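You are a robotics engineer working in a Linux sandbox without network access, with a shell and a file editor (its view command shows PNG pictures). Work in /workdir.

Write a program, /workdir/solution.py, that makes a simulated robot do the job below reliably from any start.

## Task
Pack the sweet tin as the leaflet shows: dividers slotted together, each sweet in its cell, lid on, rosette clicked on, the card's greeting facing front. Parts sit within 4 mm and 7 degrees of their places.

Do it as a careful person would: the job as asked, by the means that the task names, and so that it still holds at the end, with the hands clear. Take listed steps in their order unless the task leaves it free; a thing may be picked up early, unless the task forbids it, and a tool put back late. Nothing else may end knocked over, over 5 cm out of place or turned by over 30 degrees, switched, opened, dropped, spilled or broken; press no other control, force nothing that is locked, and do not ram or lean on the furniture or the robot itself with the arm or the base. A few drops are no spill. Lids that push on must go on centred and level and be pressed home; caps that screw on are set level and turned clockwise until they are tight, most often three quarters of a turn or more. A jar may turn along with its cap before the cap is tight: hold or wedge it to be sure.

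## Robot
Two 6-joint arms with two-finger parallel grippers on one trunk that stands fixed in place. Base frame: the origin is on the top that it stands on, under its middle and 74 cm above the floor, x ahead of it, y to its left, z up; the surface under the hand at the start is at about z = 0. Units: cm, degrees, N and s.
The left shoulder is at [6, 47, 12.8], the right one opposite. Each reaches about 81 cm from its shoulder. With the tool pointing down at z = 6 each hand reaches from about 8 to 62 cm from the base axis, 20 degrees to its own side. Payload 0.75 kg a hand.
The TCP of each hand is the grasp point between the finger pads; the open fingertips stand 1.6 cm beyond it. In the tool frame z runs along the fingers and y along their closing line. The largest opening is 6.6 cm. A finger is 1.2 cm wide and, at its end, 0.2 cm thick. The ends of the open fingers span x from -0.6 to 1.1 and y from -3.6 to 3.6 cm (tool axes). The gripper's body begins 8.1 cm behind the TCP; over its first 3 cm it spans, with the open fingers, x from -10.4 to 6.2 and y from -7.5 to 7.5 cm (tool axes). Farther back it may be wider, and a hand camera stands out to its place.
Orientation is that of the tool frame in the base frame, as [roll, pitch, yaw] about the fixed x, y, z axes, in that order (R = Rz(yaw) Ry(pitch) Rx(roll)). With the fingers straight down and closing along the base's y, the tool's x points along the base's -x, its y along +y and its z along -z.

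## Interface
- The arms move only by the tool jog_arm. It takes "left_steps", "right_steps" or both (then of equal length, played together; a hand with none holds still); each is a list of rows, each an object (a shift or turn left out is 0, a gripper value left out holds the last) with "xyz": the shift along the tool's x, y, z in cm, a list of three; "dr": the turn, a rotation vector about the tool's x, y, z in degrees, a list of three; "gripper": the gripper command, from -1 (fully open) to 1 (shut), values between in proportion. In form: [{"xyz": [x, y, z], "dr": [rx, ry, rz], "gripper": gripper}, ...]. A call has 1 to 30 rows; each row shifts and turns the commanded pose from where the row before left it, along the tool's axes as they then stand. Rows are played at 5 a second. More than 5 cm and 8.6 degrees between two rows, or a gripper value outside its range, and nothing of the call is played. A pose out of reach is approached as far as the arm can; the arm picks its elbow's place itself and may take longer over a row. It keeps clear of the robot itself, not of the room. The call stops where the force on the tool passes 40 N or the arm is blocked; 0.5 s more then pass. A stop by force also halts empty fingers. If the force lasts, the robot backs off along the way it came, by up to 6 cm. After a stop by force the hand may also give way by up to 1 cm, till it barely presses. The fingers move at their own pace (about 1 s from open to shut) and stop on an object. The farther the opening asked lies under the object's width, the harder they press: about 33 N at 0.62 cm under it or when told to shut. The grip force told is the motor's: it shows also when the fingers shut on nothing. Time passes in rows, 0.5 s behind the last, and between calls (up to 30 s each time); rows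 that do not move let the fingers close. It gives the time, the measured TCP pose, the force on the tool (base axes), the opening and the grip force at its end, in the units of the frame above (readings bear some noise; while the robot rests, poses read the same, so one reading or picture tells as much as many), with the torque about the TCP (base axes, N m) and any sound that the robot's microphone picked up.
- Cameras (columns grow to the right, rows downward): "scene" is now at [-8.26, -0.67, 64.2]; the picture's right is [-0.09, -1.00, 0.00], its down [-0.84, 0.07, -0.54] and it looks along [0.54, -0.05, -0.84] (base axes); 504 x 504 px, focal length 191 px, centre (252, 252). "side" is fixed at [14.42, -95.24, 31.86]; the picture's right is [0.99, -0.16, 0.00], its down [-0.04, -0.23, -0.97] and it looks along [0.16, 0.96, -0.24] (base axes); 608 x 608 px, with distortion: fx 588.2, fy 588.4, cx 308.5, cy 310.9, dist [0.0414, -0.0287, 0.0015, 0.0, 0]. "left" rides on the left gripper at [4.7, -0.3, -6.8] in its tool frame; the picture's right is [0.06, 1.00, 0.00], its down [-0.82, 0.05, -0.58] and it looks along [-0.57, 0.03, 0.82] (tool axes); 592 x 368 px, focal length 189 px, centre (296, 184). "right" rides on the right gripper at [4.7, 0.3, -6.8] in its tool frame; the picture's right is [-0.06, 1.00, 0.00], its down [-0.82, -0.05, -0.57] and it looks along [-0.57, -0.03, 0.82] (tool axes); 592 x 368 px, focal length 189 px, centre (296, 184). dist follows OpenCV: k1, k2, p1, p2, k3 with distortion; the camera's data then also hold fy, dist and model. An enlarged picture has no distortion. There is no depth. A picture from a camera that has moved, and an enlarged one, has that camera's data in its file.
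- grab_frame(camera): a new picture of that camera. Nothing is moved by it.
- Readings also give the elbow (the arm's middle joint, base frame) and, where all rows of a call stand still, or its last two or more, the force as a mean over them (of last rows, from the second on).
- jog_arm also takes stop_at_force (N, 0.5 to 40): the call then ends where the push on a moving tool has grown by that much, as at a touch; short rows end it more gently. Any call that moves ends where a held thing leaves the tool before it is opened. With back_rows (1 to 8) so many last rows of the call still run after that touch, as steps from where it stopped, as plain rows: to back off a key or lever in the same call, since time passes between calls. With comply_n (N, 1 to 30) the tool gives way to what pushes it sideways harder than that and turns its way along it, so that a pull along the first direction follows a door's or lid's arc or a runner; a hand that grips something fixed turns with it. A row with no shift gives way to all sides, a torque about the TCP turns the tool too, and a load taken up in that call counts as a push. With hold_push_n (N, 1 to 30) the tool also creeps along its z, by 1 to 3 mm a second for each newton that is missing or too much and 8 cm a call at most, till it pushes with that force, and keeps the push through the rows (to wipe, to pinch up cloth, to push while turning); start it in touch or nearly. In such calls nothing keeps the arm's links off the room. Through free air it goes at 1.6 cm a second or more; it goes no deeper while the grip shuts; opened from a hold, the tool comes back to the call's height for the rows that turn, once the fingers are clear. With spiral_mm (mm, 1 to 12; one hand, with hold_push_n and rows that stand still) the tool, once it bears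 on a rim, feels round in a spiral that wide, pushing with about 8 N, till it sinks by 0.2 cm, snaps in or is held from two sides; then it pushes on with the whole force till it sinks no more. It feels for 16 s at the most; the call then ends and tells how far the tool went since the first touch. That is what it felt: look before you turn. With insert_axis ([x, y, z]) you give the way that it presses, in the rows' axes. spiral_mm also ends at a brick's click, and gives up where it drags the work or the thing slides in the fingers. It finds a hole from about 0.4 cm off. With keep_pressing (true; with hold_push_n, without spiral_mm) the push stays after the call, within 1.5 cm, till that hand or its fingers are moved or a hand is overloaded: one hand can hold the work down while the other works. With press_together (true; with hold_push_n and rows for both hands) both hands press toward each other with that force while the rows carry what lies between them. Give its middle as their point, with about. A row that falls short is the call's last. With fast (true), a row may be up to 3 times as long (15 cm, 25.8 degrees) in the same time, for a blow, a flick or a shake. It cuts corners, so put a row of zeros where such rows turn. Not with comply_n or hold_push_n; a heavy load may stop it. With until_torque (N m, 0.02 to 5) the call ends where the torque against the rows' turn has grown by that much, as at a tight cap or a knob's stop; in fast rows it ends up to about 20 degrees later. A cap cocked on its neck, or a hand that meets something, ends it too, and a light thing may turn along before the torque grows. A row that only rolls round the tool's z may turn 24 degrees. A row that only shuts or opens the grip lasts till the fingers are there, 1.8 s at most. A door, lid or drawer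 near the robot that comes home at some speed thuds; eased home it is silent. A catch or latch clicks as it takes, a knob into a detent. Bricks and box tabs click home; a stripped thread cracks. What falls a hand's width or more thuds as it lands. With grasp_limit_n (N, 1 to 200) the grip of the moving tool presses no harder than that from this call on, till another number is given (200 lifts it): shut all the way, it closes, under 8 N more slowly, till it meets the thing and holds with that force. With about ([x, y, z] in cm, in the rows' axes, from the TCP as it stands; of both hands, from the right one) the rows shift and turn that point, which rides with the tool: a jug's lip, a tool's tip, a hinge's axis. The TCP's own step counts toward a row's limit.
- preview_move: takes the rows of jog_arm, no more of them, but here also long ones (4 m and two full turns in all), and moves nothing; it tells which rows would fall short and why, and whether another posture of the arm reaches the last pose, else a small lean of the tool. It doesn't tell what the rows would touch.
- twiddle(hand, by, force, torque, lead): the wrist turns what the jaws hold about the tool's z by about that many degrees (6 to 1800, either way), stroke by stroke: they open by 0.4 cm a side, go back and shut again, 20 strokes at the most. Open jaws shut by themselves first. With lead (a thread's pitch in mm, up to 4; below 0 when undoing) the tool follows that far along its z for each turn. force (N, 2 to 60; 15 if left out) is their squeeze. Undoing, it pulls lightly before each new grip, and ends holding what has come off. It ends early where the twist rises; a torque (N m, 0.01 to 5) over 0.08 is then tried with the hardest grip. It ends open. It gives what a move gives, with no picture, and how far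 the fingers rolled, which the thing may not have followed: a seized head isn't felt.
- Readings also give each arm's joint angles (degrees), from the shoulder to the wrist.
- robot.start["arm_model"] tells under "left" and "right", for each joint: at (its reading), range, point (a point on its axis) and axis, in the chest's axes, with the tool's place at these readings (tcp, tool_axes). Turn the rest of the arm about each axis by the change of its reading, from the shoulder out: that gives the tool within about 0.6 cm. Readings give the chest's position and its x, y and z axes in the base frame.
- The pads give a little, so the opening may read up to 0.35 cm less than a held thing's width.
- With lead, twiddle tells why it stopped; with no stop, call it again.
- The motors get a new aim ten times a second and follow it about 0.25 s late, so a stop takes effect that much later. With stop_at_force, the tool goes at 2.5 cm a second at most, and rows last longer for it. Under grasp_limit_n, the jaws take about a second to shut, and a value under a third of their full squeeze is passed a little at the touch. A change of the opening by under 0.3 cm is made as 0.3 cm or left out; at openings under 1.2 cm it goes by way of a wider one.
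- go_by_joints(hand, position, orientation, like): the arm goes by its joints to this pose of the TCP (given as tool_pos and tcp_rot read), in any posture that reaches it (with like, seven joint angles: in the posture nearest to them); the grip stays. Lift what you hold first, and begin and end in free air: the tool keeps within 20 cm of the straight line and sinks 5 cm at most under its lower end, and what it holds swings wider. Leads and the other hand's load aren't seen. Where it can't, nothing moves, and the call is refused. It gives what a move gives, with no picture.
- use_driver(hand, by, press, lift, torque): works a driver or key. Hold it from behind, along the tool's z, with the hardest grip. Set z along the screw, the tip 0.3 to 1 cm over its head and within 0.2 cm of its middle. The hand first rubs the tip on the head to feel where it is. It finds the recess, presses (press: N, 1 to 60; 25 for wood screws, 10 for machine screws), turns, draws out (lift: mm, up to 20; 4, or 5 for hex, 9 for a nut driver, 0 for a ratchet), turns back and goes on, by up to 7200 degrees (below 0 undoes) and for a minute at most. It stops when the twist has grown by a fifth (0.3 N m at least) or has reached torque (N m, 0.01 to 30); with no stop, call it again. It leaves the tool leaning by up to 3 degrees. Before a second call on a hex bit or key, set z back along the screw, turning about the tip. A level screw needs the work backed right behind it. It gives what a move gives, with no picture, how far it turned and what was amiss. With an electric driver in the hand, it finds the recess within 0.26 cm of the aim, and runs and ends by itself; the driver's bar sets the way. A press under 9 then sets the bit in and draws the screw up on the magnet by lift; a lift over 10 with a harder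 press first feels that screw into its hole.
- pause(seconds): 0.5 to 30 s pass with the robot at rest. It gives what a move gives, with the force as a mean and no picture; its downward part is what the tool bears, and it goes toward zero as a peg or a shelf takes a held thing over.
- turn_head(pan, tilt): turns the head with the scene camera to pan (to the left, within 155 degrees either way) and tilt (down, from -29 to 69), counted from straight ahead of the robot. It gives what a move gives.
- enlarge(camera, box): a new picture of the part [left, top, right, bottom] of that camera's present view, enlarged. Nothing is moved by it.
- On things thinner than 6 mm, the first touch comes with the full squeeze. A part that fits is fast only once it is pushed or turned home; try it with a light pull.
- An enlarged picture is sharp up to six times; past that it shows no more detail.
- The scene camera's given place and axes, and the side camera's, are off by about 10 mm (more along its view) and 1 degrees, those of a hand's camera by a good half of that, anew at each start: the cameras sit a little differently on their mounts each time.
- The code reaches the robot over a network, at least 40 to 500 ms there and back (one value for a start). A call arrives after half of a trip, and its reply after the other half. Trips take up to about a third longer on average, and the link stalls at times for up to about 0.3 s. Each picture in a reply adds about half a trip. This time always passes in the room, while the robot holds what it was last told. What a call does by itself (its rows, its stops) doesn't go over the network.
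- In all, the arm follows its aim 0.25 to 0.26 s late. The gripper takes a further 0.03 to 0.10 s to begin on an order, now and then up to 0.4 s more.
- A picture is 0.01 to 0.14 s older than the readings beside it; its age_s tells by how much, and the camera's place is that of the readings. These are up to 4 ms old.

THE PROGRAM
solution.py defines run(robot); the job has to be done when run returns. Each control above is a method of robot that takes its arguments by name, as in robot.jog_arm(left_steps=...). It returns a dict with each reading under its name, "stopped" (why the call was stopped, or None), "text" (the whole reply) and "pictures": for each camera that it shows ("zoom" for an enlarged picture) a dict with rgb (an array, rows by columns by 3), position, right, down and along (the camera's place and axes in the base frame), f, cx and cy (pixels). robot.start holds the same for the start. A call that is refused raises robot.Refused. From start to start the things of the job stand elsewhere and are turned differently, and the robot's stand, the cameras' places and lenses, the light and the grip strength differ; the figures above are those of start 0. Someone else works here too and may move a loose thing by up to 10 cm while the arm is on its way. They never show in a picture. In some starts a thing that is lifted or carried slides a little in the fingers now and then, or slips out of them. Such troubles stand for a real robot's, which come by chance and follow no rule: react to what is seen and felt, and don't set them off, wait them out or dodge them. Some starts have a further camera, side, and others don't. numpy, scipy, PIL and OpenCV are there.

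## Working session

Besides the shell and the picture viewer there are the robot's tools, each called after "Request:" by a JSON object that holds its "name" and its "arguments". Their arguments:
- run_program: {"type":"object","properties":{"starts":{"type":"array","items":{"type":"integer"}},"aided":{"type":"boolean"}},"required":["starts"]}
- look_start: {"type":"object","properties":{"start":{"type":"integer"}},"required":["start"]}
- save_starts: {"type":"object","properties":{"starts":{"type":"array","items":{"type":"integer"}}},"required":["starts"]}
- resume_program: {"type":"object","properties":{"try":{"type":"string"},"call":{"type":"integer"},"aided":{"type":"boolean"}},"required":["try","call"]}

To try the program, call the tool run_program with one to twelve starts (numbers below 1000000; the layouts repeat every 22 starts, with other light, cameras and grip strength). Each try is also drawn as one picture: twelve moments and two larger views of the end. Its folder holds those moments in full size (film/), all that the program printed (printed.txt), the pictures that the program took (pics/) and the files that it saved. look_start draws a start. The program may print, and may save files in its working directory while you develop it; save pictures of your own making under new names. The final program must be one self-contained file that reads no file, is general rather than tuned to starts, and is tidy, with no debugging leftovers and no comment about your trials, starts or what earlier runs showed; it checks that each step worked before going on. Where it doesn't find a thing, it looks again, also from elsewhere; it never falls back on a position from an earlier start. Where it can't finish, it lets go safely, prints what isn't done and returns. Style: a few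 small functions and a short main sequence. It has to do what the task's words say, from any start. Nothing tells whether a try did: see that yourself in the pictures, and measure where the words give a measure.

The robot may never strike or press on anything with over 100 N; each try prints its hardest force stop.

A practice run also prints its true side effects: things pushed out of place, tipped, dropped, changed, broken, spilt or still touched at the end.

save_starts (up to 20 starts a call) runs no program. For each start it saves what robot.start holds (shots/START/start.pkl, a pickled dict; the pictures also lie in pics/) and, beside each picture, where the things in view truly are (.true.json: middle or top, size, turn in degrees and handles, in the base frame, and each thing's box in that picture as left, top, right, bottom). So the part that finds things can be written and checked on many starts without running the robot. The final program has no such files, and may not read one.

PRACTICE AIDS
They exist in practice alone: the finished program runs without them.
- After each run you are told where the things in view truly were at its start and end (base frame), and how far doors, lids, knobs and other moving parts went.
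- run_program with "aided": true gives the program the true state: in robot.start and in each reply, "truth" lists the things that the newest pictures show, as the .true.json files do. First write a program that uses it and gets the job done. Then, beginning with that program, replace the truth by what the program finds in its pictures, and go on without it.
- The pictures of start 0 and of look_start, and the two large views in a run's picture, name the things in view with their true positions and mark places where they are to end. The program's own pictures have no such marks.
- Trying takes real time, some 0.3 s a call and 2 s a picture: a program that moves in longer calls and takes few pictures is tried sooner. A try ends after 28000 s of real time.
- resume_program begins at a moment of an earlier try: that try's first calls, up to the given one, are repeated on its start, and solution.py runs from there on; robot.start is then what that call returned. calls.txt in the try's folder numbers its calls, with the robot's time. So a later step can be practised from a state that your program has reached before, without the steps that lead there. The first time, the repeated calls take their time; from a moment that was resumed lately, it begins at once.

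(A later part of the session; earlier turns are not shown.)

View /workdir/runs/042_start89/drops.png

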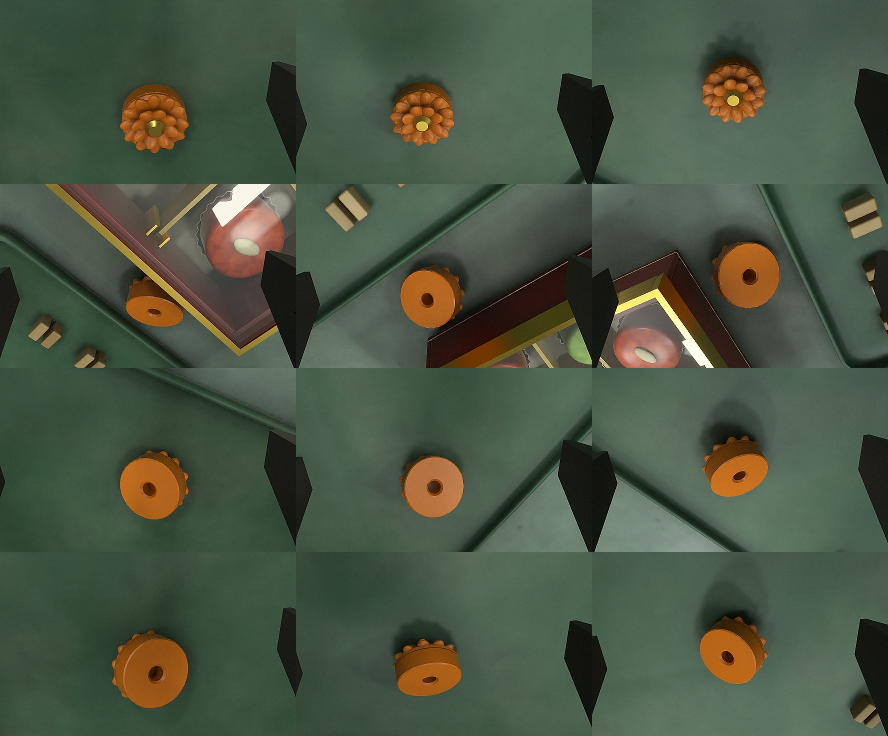

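```bash
cd /workdir; wc -l src/*.py; cat src/g_job.py
```

```text
   61 src/a_geometry.py
  227 src/b_arm.py
  269 src/c_vision.py
  311 src/d_things.py
   81 src/e_cameras.py
  336 src/f_bench.py
  115 src/fb_strays.py
  216 src/g_job.py
 1616 total


# ---------------------------------------------------------------- getting ready

FAR_STATIONS = [(-12, 8, 14, -50, 0), (-8, 8, 13, -90, 0), (-10, 14, 12, -60, 0)]
STATIONS = [(0, 6, 12, -90, 0), (2, 12, 15, -100, -10), (-4, 5, 11, 0, 0), (0, -2, 12, 60, 20), (6, 6, 11, -160, 10),
            (0, 18, 13, -80, 0)]


def calibrate(bench, arm, stations):
    """Learns the arm's camera mount and joint offsets by looking at the tin from stations; gives the views."""
    (x, y), s, mounts, sightings, views = bench.tin[:2, 3], arm.sign, [], [], []
    bench.park(but=arm)
    arm.grip(FULL_OPENING)
    for dx, dy, z, yaw, tilt in stations:
        T = hand(x + dx, y + dy * s, z, yaw * s, tilt)
        if arm.reaches(T):
            arm.travel(T, 9)
            view = arm.camera.look()
            views.append(view)
            mounts += [mount for mount in [fit_mount(arm, view)] if mount is not None]
            fit = Fit([view], TIN, bench.tin, FREE, 1.5 if sightings else 3.)
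            if mounts and fit.quality > 0.6:
                arm.camera.balance(view, fit.pose)
                sightings.append((arm.q, inv(view.place) @ fit.pose, fit.doubt))
                view.place = bench.tin @ inv(fit.pose) @ view.place
                misses = fit_joint_offsets(arm, np.median(mounts, 0), bench.tin, sightings)
    if len(sightings) < 0.6 * len(views) or not views or np.std(misses) > 2.5:
        raise Trouble('the %s hand does not see the tin where it should be' % arm.side)
    print('calibrated', arm.side, len(sightings), np.std(misses).round(2), arm.offsets.round(2), twist(arm.base).round(2), len(mounts), np.median(mounts, 0), np.ptp(mounts, axis=0)[:3])  #D
    return views


def find_berth(bench):
    """A free place for the tin, square to the robot, where both hands reach all over it."""
    taken, quarters = bench.clutter(), round(heading(bench.tin) / 90)
    places = [pose(20 if quarters % 2 else 22, y, rz=90 * quarters) for y in np.arange(-8, 10, 0.2)]
    return max(places, key=lambda T: TIN.beyond(apply(inv(T), taken)).min(initial=1.) - 0.05 * abs(T[1, 3] - 2 * (quarters % 2 == 0)))


def wall_grasp(bench, goal):
    """A free hand and its grasp on a wall of the tin, by which it can slide the tin to goal."""
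    walls = [pose(rz=90 * k) @ pose(x=(TIN.extent[k % 2] - TIN.wall) / 2) for k in range(4)]
    grasps = [wall @ hand(0, 0, TIN.height + 0.4, yaw) for wall in walls for yaw in (-90, 90)]
    options = [(arm.effort(bench.tin @ G) + arm.effort(goal @ G) + 0.1 * (bench.tin @ G)[0, 3], arm, G)
               for arm in bench.arms if arm.load is None for G in grasps]
    for cost, arm, grasp in sorted(options, key=lambda option: option[0]):
        arm.grip(TIN.opening)
        if cost < 100 and arm.reaches(raised(bench.tin @ grasp, 4), bench.tin @ grasp, goal @ grasp):
            return arm, grasp
    return None, None


def draw_tin_near(bench):
    """Where the tin stands off its berth, a free hand takes it by a wall and slides it there."""
    goal = find_berth(bench)
    print('tin', twist(bench.tin), 'berth', twist(goal))  #D
    if bench.closed or apart(TIN, bench.tin, goal) < 3:
        return
    arm, grasp = wall_grasp(bench, goal)
    if arm is None:
        return
    if not bench.ready:
        calibrate(bench, arm, FAR_STATIONS)
    take(bench, arm, TIN, bench.tin, grasp)
    arm.load, start = None, on_table(arm.tool @ inv(grasp))
    for share in (0.3, 0.65, 1):
        arm.move(start @ pose(*share * twist(inv(start) @ goal)) @ grasp, 1.5, 0.3 if share == 1 else None)
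    let_go(arm, TIN)
    bench.locate_tin()


def get_ready(bench):
    """Brings the tin within reach, tunes both arms by it and finds its front."""
    bench.locate_tin()
    bench.survey()
    draw_tin_near(bench)
    before = bench.tin
    views = [view for arm in bench.arms for view in calibrate(bench, arm, STATIONS)] + [bench.locate_tin()]
    if apart(TIN, before, bench.tin) > 0.5:
        raise Trouble('the tin has moved')
    bench.tin, bench.ready = right_way_round(views, TIN, bench.tin), True
    print('ready', twist(bench.tin))  #D


# ---------------------------------------------------------------- the job

CHART = ['RGWR', 'YRYG', 'WYGW']
FILLING = ([(LONG, pose(0, y, TIN.floor)) for y in (2.75, -2.75)]
           + [(SHORT, pose(x, 0, TIN.floor, rz=90)) for x in (-5.5, 5.5, 0)]
           + [(sweet, pose(5.5 * c - 8.25, 5.5 - 5.5 * r, TIN.floor))
              for letter, sweet in SWEETS.items() for r in range(3) for c in range(4) if CHART[r][c] == letter])
STEPS = FILLING + [(LID, pose(z=LID.seat)), (ROSETTE, pose(z=LID.seat + LID.knob)),
                   (CARD, pose(0, LID.slot, LID.seat + LID.plate))]


def remaining(bench, steps=STEPS):
    return [(thing, place) for thing, place in steps if all(norm((place - P)[:3, 3]) > 0.1 for _, P in bench.packed)]


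def seated(thing, goal, found):
    miss = twist(inv(goal) @ found)
    return norm(miss[:2]) < thing.leeway and miss[2] < 0.35 and norm(miss[3:]) < 4


def sources(bench, thing):
    """Where to fetch such a thing from; one that has strayed into the tin comes first."""
    needed = sum(other is thing for other, _ in remaining(bench))
    for look in (bench.survey, bench.tour):
        if len(bench.find(thing)) < needed:
            look()
            bench.find(thing)
            bench.seek(thing)
        for _ in range(4):
            if len(bench.find(thing)) >= needed or not isinstance(thing, Sweet) or not recover(bench, thing):
                break
    for lift in (0, 2.5, LID.seat + LID.plate - TRAY):
        if thing in (LID, ROSETTE) and not bench.find(thing):
            bench.seek(thing, lift, 5 * thing.oblong)
    found = bench.find(thing)
    if len(found) < needed and bench.errand and bench.errand.arrived:
        raise Trouble('a %s has gone astray' % thing.name)
    return [T for T in found if bench.holds(T)] or found


def install(bench, thing, place):
    """Brings one thing to its place, going on from wherever an earlier go was broken off."""
    for _ in range(4):
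        errand = bench.errand
        if errand is None or errand.arm.load is None:
            found = inspect(bench, errand) if errand and errand.arrived else None
            if found is not None and seated(thing, errand.goal, found) and thing.sound in errand.arm.heard:
                bench.packed.append((thing, errand.goal))
                bench.errand, bench.tried = None, []
                return
            errand = bench.errand = plan(bench, thing, sources(bench, thing) if found is None else [bench.tin @ found], place)
            errand.arrived = found is not None
            bench.loose[thing] = [T for T in bench.find(thing) if norm((T - errand.source)[:2, 3]) > 1]
            bench.views = []
            take(bench, errand.arm, thing, errand.source, errand.grasp)
        put(bench, errand)
    raise Trouble('the %s does not sit right' % thing.name)


def recheck(bench):
    """Looks over the filled tin, and takes the sweets off the record that no longer sit in their places."""
    view = bench.locate_tin()
    for sweet, goal in those(Sweet, bench.packed):
        found = Fit([view], sweet, bench.tin @ goal, sweet.rest, 0.8).pose
        print('recheck', sweet.name, sweet.stands([view], found), twist(inv(bench.tin @ goal) @ found)[:3])  #D
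        if not (sweet.stands([view], found) and seated(sweet, bench.tin @ goal, found)):
            found = inspect(bench, plan(bench, sweet, [bench.tin @ goal], goal))
            if found is None or not seated(sweet, goal, found):
                bench.packed = [(thing, place) for thing, place in bench.packed if place is not goal]


def put_back(bench):
    """Sets down what a hand still holds where it was taken from."""
    errand = bench.errand
    if errand and errand.arm.load is not None:
        arm, T = errand.arm, errand.source @ inv(errand.arm.load)
        arm.travel(raised(T, 6), 9)
        with suppress(Trouble):
            arm.move(T, 0.6)
        let_go(arm, errand.thing)


def draw_back(bench):
    """Takes both hands up and out of the way; a hand that holds something keeps it."""
    for arm in bench.arms:
        if arm.tool[2, 3] < 12:
            if arm.load is None:
                arm.grip(min(arm.opening + 0.8, FULL_OPENING))
            arm.rise(12 - arm.tool[2, 3])
    bench.park()


def persist(bench, step, *details):
    """Does a step; after any trouble, draws back, takes stock and tries again."""
    for go in range(8):
        try:
            if go:
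                draw_back(bench)
            if go and bench.ready:
                with suppress(Trouble):
                    bench.locate_tin()
                bench.survey()
                draw_tin_near(bench)
            return step(bench, *details)
        except (Trouble, bench.robot.Refused) as error:
            print('TROUBLE', error)  #D
            trouble = error
    raise Trouble(trouble)


def pack(bench, steps):
    for thing, place in remaining(bench, steps):
        persist(bench, install, thing, place)


def run(robot):
    bench = Bench(robot)
    try:
        persist(bench, get_ready)
        pack(bench, FILLING)
        persist(bench, recheck)
        pack(bench, STEPS)
    except Trouble as trouble:
        print('Not done, as %s: %s' % (trouble, ', '.join(thing.name for thing, _ in remaining(bench))))
    for step in (put_back, draw_back, draw_back):
        with suppress(Trouble, robot.Refused):
            step(bench)


def said(arm):  #D
    return [l for l in arm.reply['text'].split('\n') if not l.startswith(('left_', 'right_', 'time', 'chest', 'head'))]  #D
```

```bash
cd /workdir; cat src/f_bench.py src/fb_strays.py
```

```text
# ---------------------------------------------------------------- the bench

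TABLE = (29, 2), (27, 52)
HEAD_POSES = [(0, 58), (18, 66), (-18, 50)]
TOUR = [(14, 26, 0), (33, 26, 0), (30, 8, -150), (18, 12, -80)]


def apart(thing, A, B):
    """How far any corner of the thing moves between two poses."""
    corners = box(*np.outer(thing.extent, [-0.5, 0.5]) * thing.oblong, [0, thing.height])
    return norm(apply(A, corners) - apply(B, corners), axis=1).max()


def those(kind, things):
    return [(thing, T) for thing, T in things if isinstance(thing, kind)]


class Bench:
    """The robot, its last survey of the table, and the tin with what has gone into it."""

    def __init__(self, robot):
        self.robot, self.scene = robot, Camera(robot)
        self.arms = Arm(robot, 'left'), Arm(robot, 'right')
        self.tiles, self.views, self.loose, self.tried = [], [], {}, []
        self.tin, self.ready, self.packed, self.errand = None, False, [], None

    @property
    def closed(self):
        return any(thing is LID for thing, _ in self.packed)

    def contents(self, tin=None):
        return [(thing, (self.tin if tin is None else tin) @ place) for thing, place in self.packed]

    def looks(self, tin, others=()):
        """What the tin is known by just now, and the bodies that hide parts of that."""
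        if self.closed:
            return CLOSED_TIN, bodies([*others, *those(Rosette, self.contents(tin))])
        shell = GlazedTin if those(Lid, others) else Tin
        return shell(Grid(those(Divider, self.packed))), bodies([*others, *those(Sweet, self.contents(tin))])

    def park(self, but=None):
        for arm in self.arms:
            if arm is not but:
                arm.park()

    def survey(self):
        """Pictures the table from the head in enlarged tiles, with the arms out of the way."""
        self.park()
        self.scene.look()
        self.tiles = [self.scene.zoom(box([x, x + 29], [y, y + 38], [0, 4])) for x in (2, 29) for y in (-53, -17, 19)]
        self.views, self.loose = self.tiles, {}

    def tour(self):
        """Pictures the table from elsewhere: from each hand in turn, held high over it."""
        self.views = []
        for arm in self.arms:
            self.park(but=arm)
            arm.grip(FULL_OPENING)
            for T in filter(arm.reaches, [hand(x, y * arm.sign, 17, yaw * arm.sign, 15) for x, y, yaw in TOUR]):
                arm.travel(T, 14)
                self.views.append(arm.camera.look())

    def nearest(self, point):
        """Those of the last pictures of the table that were taken nearest to a point."""
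        least = min((norm(view.place[:3, 3] - point) for view in self.views if view.takes_in(point)), default=np.inf)
        return [view for view in self.views if norm(view.place[:3, 3] - point) < 1.3 * least]

    def find(self, thing):
        """Where such things stand free, going by the last pictures of the table."""
        if thing not in self.loose:
            if not self.views:
                self.survey()
            self.loose[thing] = []
            self.seek(thing)
        return self.loose[thing]

    def seek(self, thing, lift=0., slant=0.):
        """Notes such things that stand on the table or, with lift (cm), that have come to lie on the tin."""
        spread = (1, 1, 0.2 + slant / 6, slant, slant, 8 * thing.oblong)
        avoid = [] if lift else [(self.tin, np.add(LID.extent, 1))]
        for guess in search(self.views, thing, *TABLE, avoid, most=10, lift=lift):
            views = self.nearest(guess[:3, 3])
            fit = Fit(views, thing, guess, spread, 1.2)
            if thing.label is not None:
                fit = Fit(views, thing, right_way_round(views, thing, fit.pose), spread, 0.4)
            if (fit.quality > 0.7 and thing.stands(views, fit.pose) and (lift or not self.holds(fit.pose))
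                    and all(norm((fit.pose - T)[:2, 3]) > 2 for T in self.loose[thing])):
                self.loose[thing].append(fit.pose)

    def clutter(self):
        """The points of the table between the trays that something other than the tin covers."""
        points, _ = colour_map([], None, (25, 0), (18, 24), 0, 0.2)
        rgb = np.max([view.colours(view.pixels(points)) for view in self.tiles], 0)
        tint = cv2.blur(rgb / (rgb[..., 1:2] + 1), (3, 3))
        own = np.min([TIN.beyond(apply(inv(self.tin), points - [behind, 0, 0])) for behind in (0, 2.5)], 0) < 0.2
        taken = (abs(tint - np.median(tint[~own], 0)).max(-1) > 0.08) & ~own
        return points[cv2.morphologyEx(taken.astype(np.uint8), cv2.MORPH_OPEN, np.ones((5, 5))) > 0]

    def wariness(self, T):
        """A cost for taking hold at the tool pose T where much the same has been tried in this step."""
        return 0.3 * sum(norm(twist(inv(tool) @ T) / [2, 2, 1, 8, 8, 25]) < 1 for tool in self.tried)

    def holds(self, T):
        """Whether the pose T lies in or over the tin."""
        return TIN.beyond((inv(self.tin) @ T)[:3, 3]) < 0

    def opening(self, thing, T):
        """How wide the fingers open round the thing at T: inside the tin, no wider than need be."""
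        return thing.width + thing.release if self.holds(T) else thing.opening

    def locate_tin(self):
        """Finds the tin with the head's camera and levels that camera by it; gives the picture."""
        self.park()
        for pan, tilt in HEAD_POSES:
            self.robot.turn_head(pan=pan, tilt=tilt)
            view = self.tin_in(self.scene.look())
            if view:
                return view
        self.robot.turn_head(pan=HEAD_POSES[0][0], tilt=HEAD_POSES[0][1])
        raise Trouble('the tin is not to be seen')

    def tin_in(self, wide):
        for guess in search([wide], CLOSED_TIN if self.closed else TIN, *TABLE, cell=0.3, most=3):
            if self.tin is not None and abs(wrap(heading(guess) - heading(self.tin))) > 90:
                guess = guess @ pose(rz=180)
            if not self.packed:
                self.scene.balance(wide, guess)
            view, (shell, covers) = self.scene.zoom_on(TIN, guess, 3), self.looks(guess)
            fit = best_fit([view], shell, guess, FREE, 1.5, covers, enough=0.7, also=2 * box([-1, 0, 1], [-1, 0, 1], [0]))
            if fit.quality > 0.7:
                self.tin = on_table(fit.pose)
                self.scene.levelling = self.tin @ inv(fit.pose) @ self.scene.levelling
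                view.place = self.tin @ inv(fit.pose) @ view.place
                return view
        return None

    def sight_tin(self, views, others=()):
        """The tin's pose as a hand's camera has it, with those other things before it."""
        shell, covers = self.looks(self.tin, others)
        fit = Fit(views, shell, self.tin, (0.3, 0.3, 0.1, 0.3, 0.3, 0.7), 1., covers)
        if min(fit.shares) < 0.33:
            raise Trouble('the tin is not where it was')
        self.tin = on_table(fit.pose)
        return fit.pose


# ---------------------------------------------------------------- taking and putting

class Errand:
    """A thing's way from its source to its goal (in the tin's frame), the arm and its grasp on the thing."""

    def __init__(self, thing, source, goal, arm, grasp):
        self.thing, self.source, self.goal, self.arm, self.grasp = thing, source, goal, arm, grasp
        self.arrived = False


def crowding(tool, fingers, things):
    """A cost that grows as the fingers, with the tool at that pose, come near those things."""
    gap = min(thing.distance(apply(inv(T) @ tool, fingers)).min() for thing, T in things)
    return 15 * max(0, 0.35 - gap) ** 2


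def plan(bench, thing, sources, place):
    """The easiest errand from one of the sources to the place in the tin."""
    inside = [(TIN, bench.tin), *bench.contents()]
    around = inside + [(sweet, T) for sweet in SWEETS.values() if isinstance(thing, Sweet) for T in bench.find(sweet)]

    def rank(arm, grasp, poses, things):
        ranked = []
        for T in poses:
            cost = arm.effort(raised(T @ grasp, thing.heights[0])) + bench.wariness(T @ grasp)
            if cost < 100:
                near = [(other, P) for other, P in things if other is TIN or 1 < norm((P - T)[:2, 3]) < 14]
                ranked.append((cost + crowding(T @ grasp, sweeps[bench.opening(thing, T)], near), T))
        return sorted(ranked, key=lambda entry: entry[0])[:3]

    sweeps = {opening: Fingers(opening).sweep(thing.width) for opening in (thing.opening, thing.width + thing.release)}
    options = []
    for arm in bench.arms:
        for grasp in thing.grasps:
            picks = rank(arm, grasp, [T @ pose(rz=turn) for T in sources for turn in thing.turns], around)
            puts = rank(arm, grasp, [bench.tin @ place @ pose(rz=turn) for turn in thing.turns], inside)
            slant_and_height = norm(grasp[:2, 2]) + 2 * apply(grasp, PADS)[2]
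            options += [(a + b + slant_and_height, arm, T, grasp, P) for a, T in picks for b, P in puts]
    for cost, arm, T, grasp, P in sorted(options, key=lambda option: option[0])[:24]:
        bench.park(but=arm)
        arm.grip(bench.opening(thing, T))
        if all(arm.reaches(raised(Q @ grasp, thing.heights[0]), Q @ grasp) for Q in (T, P)):
            print('plan', thing.name, arm.side, round(cost, 2), twist(T), twist(P), twist(pose(ry=180) @ grasp)[3:])  #D
            bench.tried.append(T @ grasp)
            return Errand(thing, T, inv(bench.tin) @ P, arm, grasp)
    raise Trouble('no hand can bring the %s to its place' % thing.name if sources else 'no %s is to be seen' % thing.name)


def centred(thing, held):
    """The pose in the hand that a thing takes on as the pads close on it."""
    if thing.width == thing.extent[1] and thing.oblong:
        twisted = np.degrees(np.cross(held[:3, 1] * np.sign(held[1, 1]), [0, 1, 0]))
        held = pose(*PADS, *twisted) @ inv(pose(*PADS)) @ held
    return pose(y=-held[1, 3]) @ held


def take(bench, arm, thing, T, grasp):
    """Steers the hand down to the thing by sight and grips it."""
    bench.park(but=arm)
    arm.grip(bench.opening(thing, T))
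    in_tin = inv(bench.tin) @ T

    def sight(T, slack=1.5, sag=0.3):
        if thing.lookout is not None and bench.holds(T):
            return bench.sight_tin([arm.camera.look()], [(thing, T)]) @ in_tin
        fit = best_fit(arm.camera.study(thing, T), thing, T, (1, 1, sag, 0, 0, 4 * thing.oblong), slack)
        if fit.quality < 0.6 or fit.seen < 20:
            raise Trouble('the %s is not where it was' % thing.name)
        return fit.pose

    clear = max(thing.height, bench.holds(T) * TIN.height - T[2, 3]) - apply(grasp, [0, 0, 1.6])[2] + 0.7
    arm.travel(raised(T @ grasp, clear + 2.5), 9)
    for height in (clear, 0):
        for _ in range(4):
            before, T = T, sight(T)
            if height or apart(thing, before, T) < 0.4:
                break
            arm.move(raised(T @ grasp, clear), 2., 0.15)
        arm.move(raised(T @ grasp, height), 2. if height else 0.7, 0.15)
    T = sight(T, 0.6, 0.03 if thing is CARD else 0.3)
    if norm((T @ grasp - arm.tool)[:3, 3]) > 0.8:
        raise Trouble('the %s is not between the fingers' % thing.name)
    width = arm.grip(0, thing.squeeze)
    print('took', thing.name, width, twist(inv(T @ grasp) @ arm.tool).round(2))  #D
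    if not thing.width - 0.4 < width < thing.width + 0.3:
        raise Trouble('the fingers did not close on the %s' % thing.name)
    arm.load = centred(thing, inv(arm.tool) @ T)


def let_go(arm, thing):
    """Opens the fingers clear of the thing and draws them up."""
    arm.load = None
    arm.grip(min(max(arm.opening, thing.width - 0.2) + thing.release, FULL_OPENING))
    arm.rise(4.)


def carry(bench, errand):
    """Draws the thing up from where it stood and brings it over its goal."""
    arm, thing = errand.arm, errand.thing
    top = max(T[2, 3] + other.height for other, T in [(CARD, pose(z=TRAY)), *bench.contents()])
    overs = [raised(bench.tin @ errand.goal, thing.heights[0] + up) @ inv(arm.load) for up in (0.4, 1, 1.6)]
    arm.rise(2., 0.7)
    arm.travel(max(overs, key=lambda T: T[2, 3] - arm.effort(T)), top + 2 + (arm.tool - arm.tool @ arm.load)[2, 3])


def sight_load(arm, thing, views, covers):
    """How the thing sits in the hand; as before, if that is not to be made out."""
    fit = best_fit(views, thing, arm.tool @ arm.load, thing.play, 0.8, covers, apply(inv(arm.load), PADS), 0.6)
    return inv(arm.tool) @ fit.pose if fit.quality > 0.4 and fit.seen > 40 else arm.load


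def line_up(bench, errand, nudge):
    """Lowers the held thing in stages, lining it up by sight at each; gives its goal in the room.

    A divider is measured only above the rim, as the walls shade its ends farther down."""
    arm, thing, stage = errand.arm, errand.thing, 0
    for _ in range(12):
        views = arm.camera.study(thing, arm.tool @ arm.load)
        tin = bench.sight_tin(views[:1], [(thing, arm.tool @ arm.load)])
        if stage == 0 or not isinstance(thing, Divider):
            arm.load = sight_load(arm, thing, views, bodies(bench.contents(tin)) * thing.blends_in)
        goal = tin @ errand.goal @ pose(y=nudge)
        print('stage', stage, 'miss', twist(inv(raised(goal, thing.heights[stage])) @ arm.tool @ arm.load), 'held', twist(pose(ry=180) @ arm.load))  #D
        stage += apart(thing, arm.tool @ arm.load, raised(goal, thing.heights[stage])) < 2 * thing.tolerance
        if stage == len(thing.heights):
            return goal
        arm.move(raised(goal, thing.heights[stage]) @ inv(arm.load), 0.6, 0.7 * thing.tolerance)
    raise Trouble('the %s does not line up' % thing.name)


def goes_in(errand, goal):
    """Lowers the lined-up thing the rest of the way, unless it catches on something."""
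    arm, thing = errand.arm, errand.thing
    top, bottom = thing.heights[-1], thing.drop
    for height in np.linspace(top, bottom, int((top - bottom) / 1.7) + 2)[1:]:
        T = raised(goal, height) @ inv(arm.load)
        arm.move(T, 0.6)
        print('down', twist(inv(goal) @ arm.tool @ arm.load), arm.reply[arm.side + '_ft_force'])  #D
        if not thing.push and (arm.tool - T)[2, 3] > (0.5 if height > bottom else thing.last_bit):
            arm.rise(2.5, 0.7)
            return False
        if not thing.push and norm((arm.tool - T)[:3, 3]) > thing.tolerance:
            arm.move(T, 0.6, 0.7 * thing.tolerance, 3)
    return True


def press_on_top(arm, thing, T):
    """Presses the thing at T home with the ends of the shut fingers."""
    top = T @ pinch(0, thing.height + 0.5, heading(inv(T) @ arm.tool @ pose(rz=90)) - 90)
    arm.grip(0)
    arm.move(raised(top, 1.5), 1., 0.1)
    arm.press(30)
    arm.rise(4.)


def put(bench, errand):
    """Sets the held thing in its place, presses it home if it is a tight fit, and lets go."""
    arm, thing = errand.arm, errand.thing
    carry(bench, errand)
    errand.arrived, arm.heard = True, ''
    if not any(goes_in(errand, line_up(bench, errand, nudge)) for nudge in (0, 0.2, -0.2)):
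        raise Trouble('the %s does not go in' % thing.name)
    if thing.push:
        arm.press(thing.push, thing.spiral)
        print('pressed', twist(inv(bench.tin @ errand.goal) @ arm.tool @ arm.load), arm.heard)  #D
    let_go(arm, thing)
    for _ in range(2):
        if thing.sound not in arm.heard:
            press_on_top(arm, thing, bench.tin @ errand.goal)


def inspect(bench, errand):
    """The pose in the tin's frame at which the thing has come to rest; None if it is not by its goal."""
    arm, thing, goal = errand.arm, errand.thing, bench.tin @ errand.goal
    if thing.lookout is None:
        lookout = raised(goal @ errand.grasp, 5.)
    else:
        lookout = min((goal @ pose(rz=turn) @ thing.lookout for turn in (0, 180)), key=arm.effort)
        arm.grip(FULL_OPENING)
    if norm(twist(inv(lookout) @ arm.tool)) > 4:
        arm.move(lookout)
    views = arm.camera.study(thing, goal)
    tin = bench.tin if thing is LID else bench.sight_tin(views[:1], [(thing, goal)])
    covers = bodies(bench.contents(tin)) * thing.blends_in
    fit = best_fit(views, thing, tin @ errand.goal, thing.rest, 1., covers, also=thing.hitches)
    print('inspect', thing.name, round(fit.quality, 2), fit.shares, twist(inv(tin @ errand.goal) @ fit.pose))  #D
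    found = right_way_round(views, thing, fit.pose) if thing is CARD else fit.pose
    return inv(tin) @ found if max(fit.shares) > 0.4 and thing.stands(views, found) else None


# ---------------------------------------------------------------- sweets that have tumbled

def tipped(T):
    return np.degrees(np.arccos(np.clip(T[2, 2], -1, 1)))


def slanted_grasps(arm, middle, rolls=(0,)):
    """Tool poses within the arm's reach, from all round and at any slant, that have that point between the pads."""
    poses = [pose(*middle) @ pinch(0, 0, yaw, tilt, roll)
             for yaw in range(0, 360, 15) for tilt in (-35, -20, 0, 15, 28) for roll in rolls]
    return [T for T in poses if arm.effort(T) + arm.effort(raised(T, 6)) < 100]


def look_round(bench, arm, spot):
    """Close pictures of a spot from three sides."""
    bench.park(but=arm)
    arm.grip(FULL_OPENING)
    bearing, views = np.degrees(np.arctan2(*(spot - arm.shoulder)[1::-1])), []
    for turn in (-100, 0, 100):
        stations = [pose(*spot[:2], rz=bearing + turn) @ hand(-back, 0, 11, 0, tilt) for back, tilt in ((5, 0), (3, -15))]
        for T in filter(arm.reaches, stations):
            arm.travel(T, 11)
            arm.camera.look()
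            views.append(arm.camera.zoom(spot + box([-4, 4], [-4, 4], [0])))
            break
    return views


def find_stray(bench, sweet, things):
    """The nearer arm and the lie of such a sweet that is not among the known things; None if none shows."""

    def lie_at(views, near):
        return lie(views, sweet, near, TIN.floor * bench.holds(pose(*near)), things)

    last = max(bench.arms, key=lambda arm: arm.last_held[0]).last_held[1]
    patches = search(bench.views, sweet, *TABLE, [(T, (4, 4)) for other, T in things if other is sweet], most=12, least=0.05)
    spots = [apply(T, [0, 0, 2.3]) for T in patches if T[0, 3] < max(45, last[0] + 6)][:7]
    spots += list(apply(bench.tin, box([-8.25, -2.75, 2.75, 8.25], [-5.5, 0, 5.5], [2.5]))) * (bench.views is not bench.tiles)
    lies = [lie_at(bench.nearest(spot), spot) for spot in spots]
    print('patches', *['%s %d %.1f;' % (L[:3, 3].round(1), tipped(L), score) for L, score in lies if score > 1.5])  #D
    for _ in range(3):
        L, score = max(lies, key=lambda entry: entry[1] - 0.05 * norm(entry[0][:2, 3] - last[:2]), default=(None, 0))
        if L is None:
            break
        lies = [entry for entry in lies if norm((entry[0] - L)[:2, 3]) > 2 and entry[1] > 1.5]
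        arm = min(bench.arms, key=lambda arm: norm(L[:3, 3] - arm.shoulder))
        views = look_round(bench, arm, L[:3, 3]) if score > 1.5 else []
        if views:
            L, score = lie_at(views, L[:3, 3])
            print('stray', sweet.name, len(views), L[:3, 3], tipped(L).round(), L[:3, 2], score.round(1))  #D
            if score > 2.3:
                return arm, L
    return None, None


def tumbled_grasp(bench, arm, sweet, L, spot, things):
    """For a sweet that lies at L: the tool's pose and opening to take it, and the pose to set it on the spot with."""
    downs, skin, options = slanted_grasps(arm, spot), apply(L, sweet.skin()[0]), []
    near = [(thing, T) for thing, T in things if thing.oblong or norm((T - L)[:2, 3]) < 9]
    for T in slanted_grasps(arm, L[:3, 3], (0, -12, 12) if bench.holds(L) else (0,)):
        across = apply(inv(T), skin)[:, 1]
        T, opening = T @ pose(y=(across.min() + across.max()) / 2), np.ptp(across) + (0.45 if bench.holds(L) else 1)
        fingers, upright = Fingers(opening).sweep(np.ptp(across) - 0.2), T[:3, :3].T @ L[:3, 2]
        down = min(downs, key=lambda D: np.degrees(np.arccos(np.clip(D[2, :3] @ upright, -1, 1))) / 40 + 0.01 * norm(D[:3, 1] - T[:3, 1]))
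        cost = tipped(down @ inv(T) @ L) / 40 + abs(upright[1]) + arm.effort(T) + arm.effort(down) + bench.wariness(T)
        options += [(cost + 0.6 * up + 2 * crowding(raised(T, up), fingers, near), raised(T, up), opening, down)
                    for up in (0, 0.4, 0.8, 1.2)]
    for cost, T, opening, down in sorted(options, key=lambda option: option[0])[:16]:
        arm.grip(opening)
        if arm.reaches(raised(T, 6), T, raised(T, 6), raised(down, 6), down):
            print('stand up', round(cost, 2), twist(pose(ry=180) @ T)[3:], apply(T, PADS) - L[:3, 3], round(opening, 1), tipped(down @ inv(T) @ L).round(), spot)  #D
            return T, opening, down
    raise Trouble('no hand can get at the tumbled %s' % sweet.name)


def stand_up(bench, arm, sweet, L, things):
    """Takes a sweet that lies at L and sets it on a free spot, as nearly upright as the wrist can turn it."""
    taken = np.vstack([bench.clutter(), apply(bench.tin, box(np.arange(-11.3, 12), np.arange(-8.5, 9), [0]))])
    spots = box(np.arange(12, 37, 1.5), np.arange(-18, 19, 1.5), [sweet.middle])
    stretch, room = norm(spots - arm.shoulder, axis=1), norm(spots[:, None, :2] - taken[:, :2], axis=-1).min(1)
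    spot = spots[np.argmax(np.minimum(room, 7) - 0.1 * stretch - 10 * (stretch > 53))]
    T, opening, down = tumbled_grasp(bench, arm, sweet, L, spot, things)
    bench.tried.append(T)
    arm.move(raised(T, 10.5 - T[2, 3]))
    arm.move(raised(T, 3.5), 2., 0.12)
    arm.move(T, 0.7, 0.15)
    try:
        if not 2.7 < arm.grip(0, sweet.squeeze) < opening - 0.3:
            raise Trouble('the fingers did not close on the tumbled %s' % sweet.name)
        arm.load = centred(sweet, inv(arm.tool) @ L)
        print('took stray', arm.opening, twist(inv(T) @ arm.tool))  #D
        down = raised(down, 0.15 - apply(down @ arm.load, sweet.skin()[0])[:, 2].min())
        arm.rise(10 - arm.tool[2, 3], 1.)
        arm.move(raised(down, 10 - down[2, 3]), 2.)
        arm.move(down, 1., 0.2)
        arm.load = None
        arm.grip(arm.opening + 0.6)
    finally:
        let_go(arm, sweet)


def recover(bench, sweet):
    """Looks for such a sweet that has gone astray, and stands it up if need be; False if none shows."""
    things = [(TIN, bench.tin), *bench.contents(), *((other, T) for other in SWEETS.values() for T in bench.find(other))]
    arm, L = find_stray(bench, sweet, things)
    if L is None:
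        return False
    if tipped(L) < 18 and L[2, 3] < 3.2:
        bench.loose[sweet].append(pose(*L[:2, 3], TIN.floor if bench.holds(L) else TRAY))
    else:
        stand_up(bench, arm, sweet, L, things)
        bench.survey()
    return True
```

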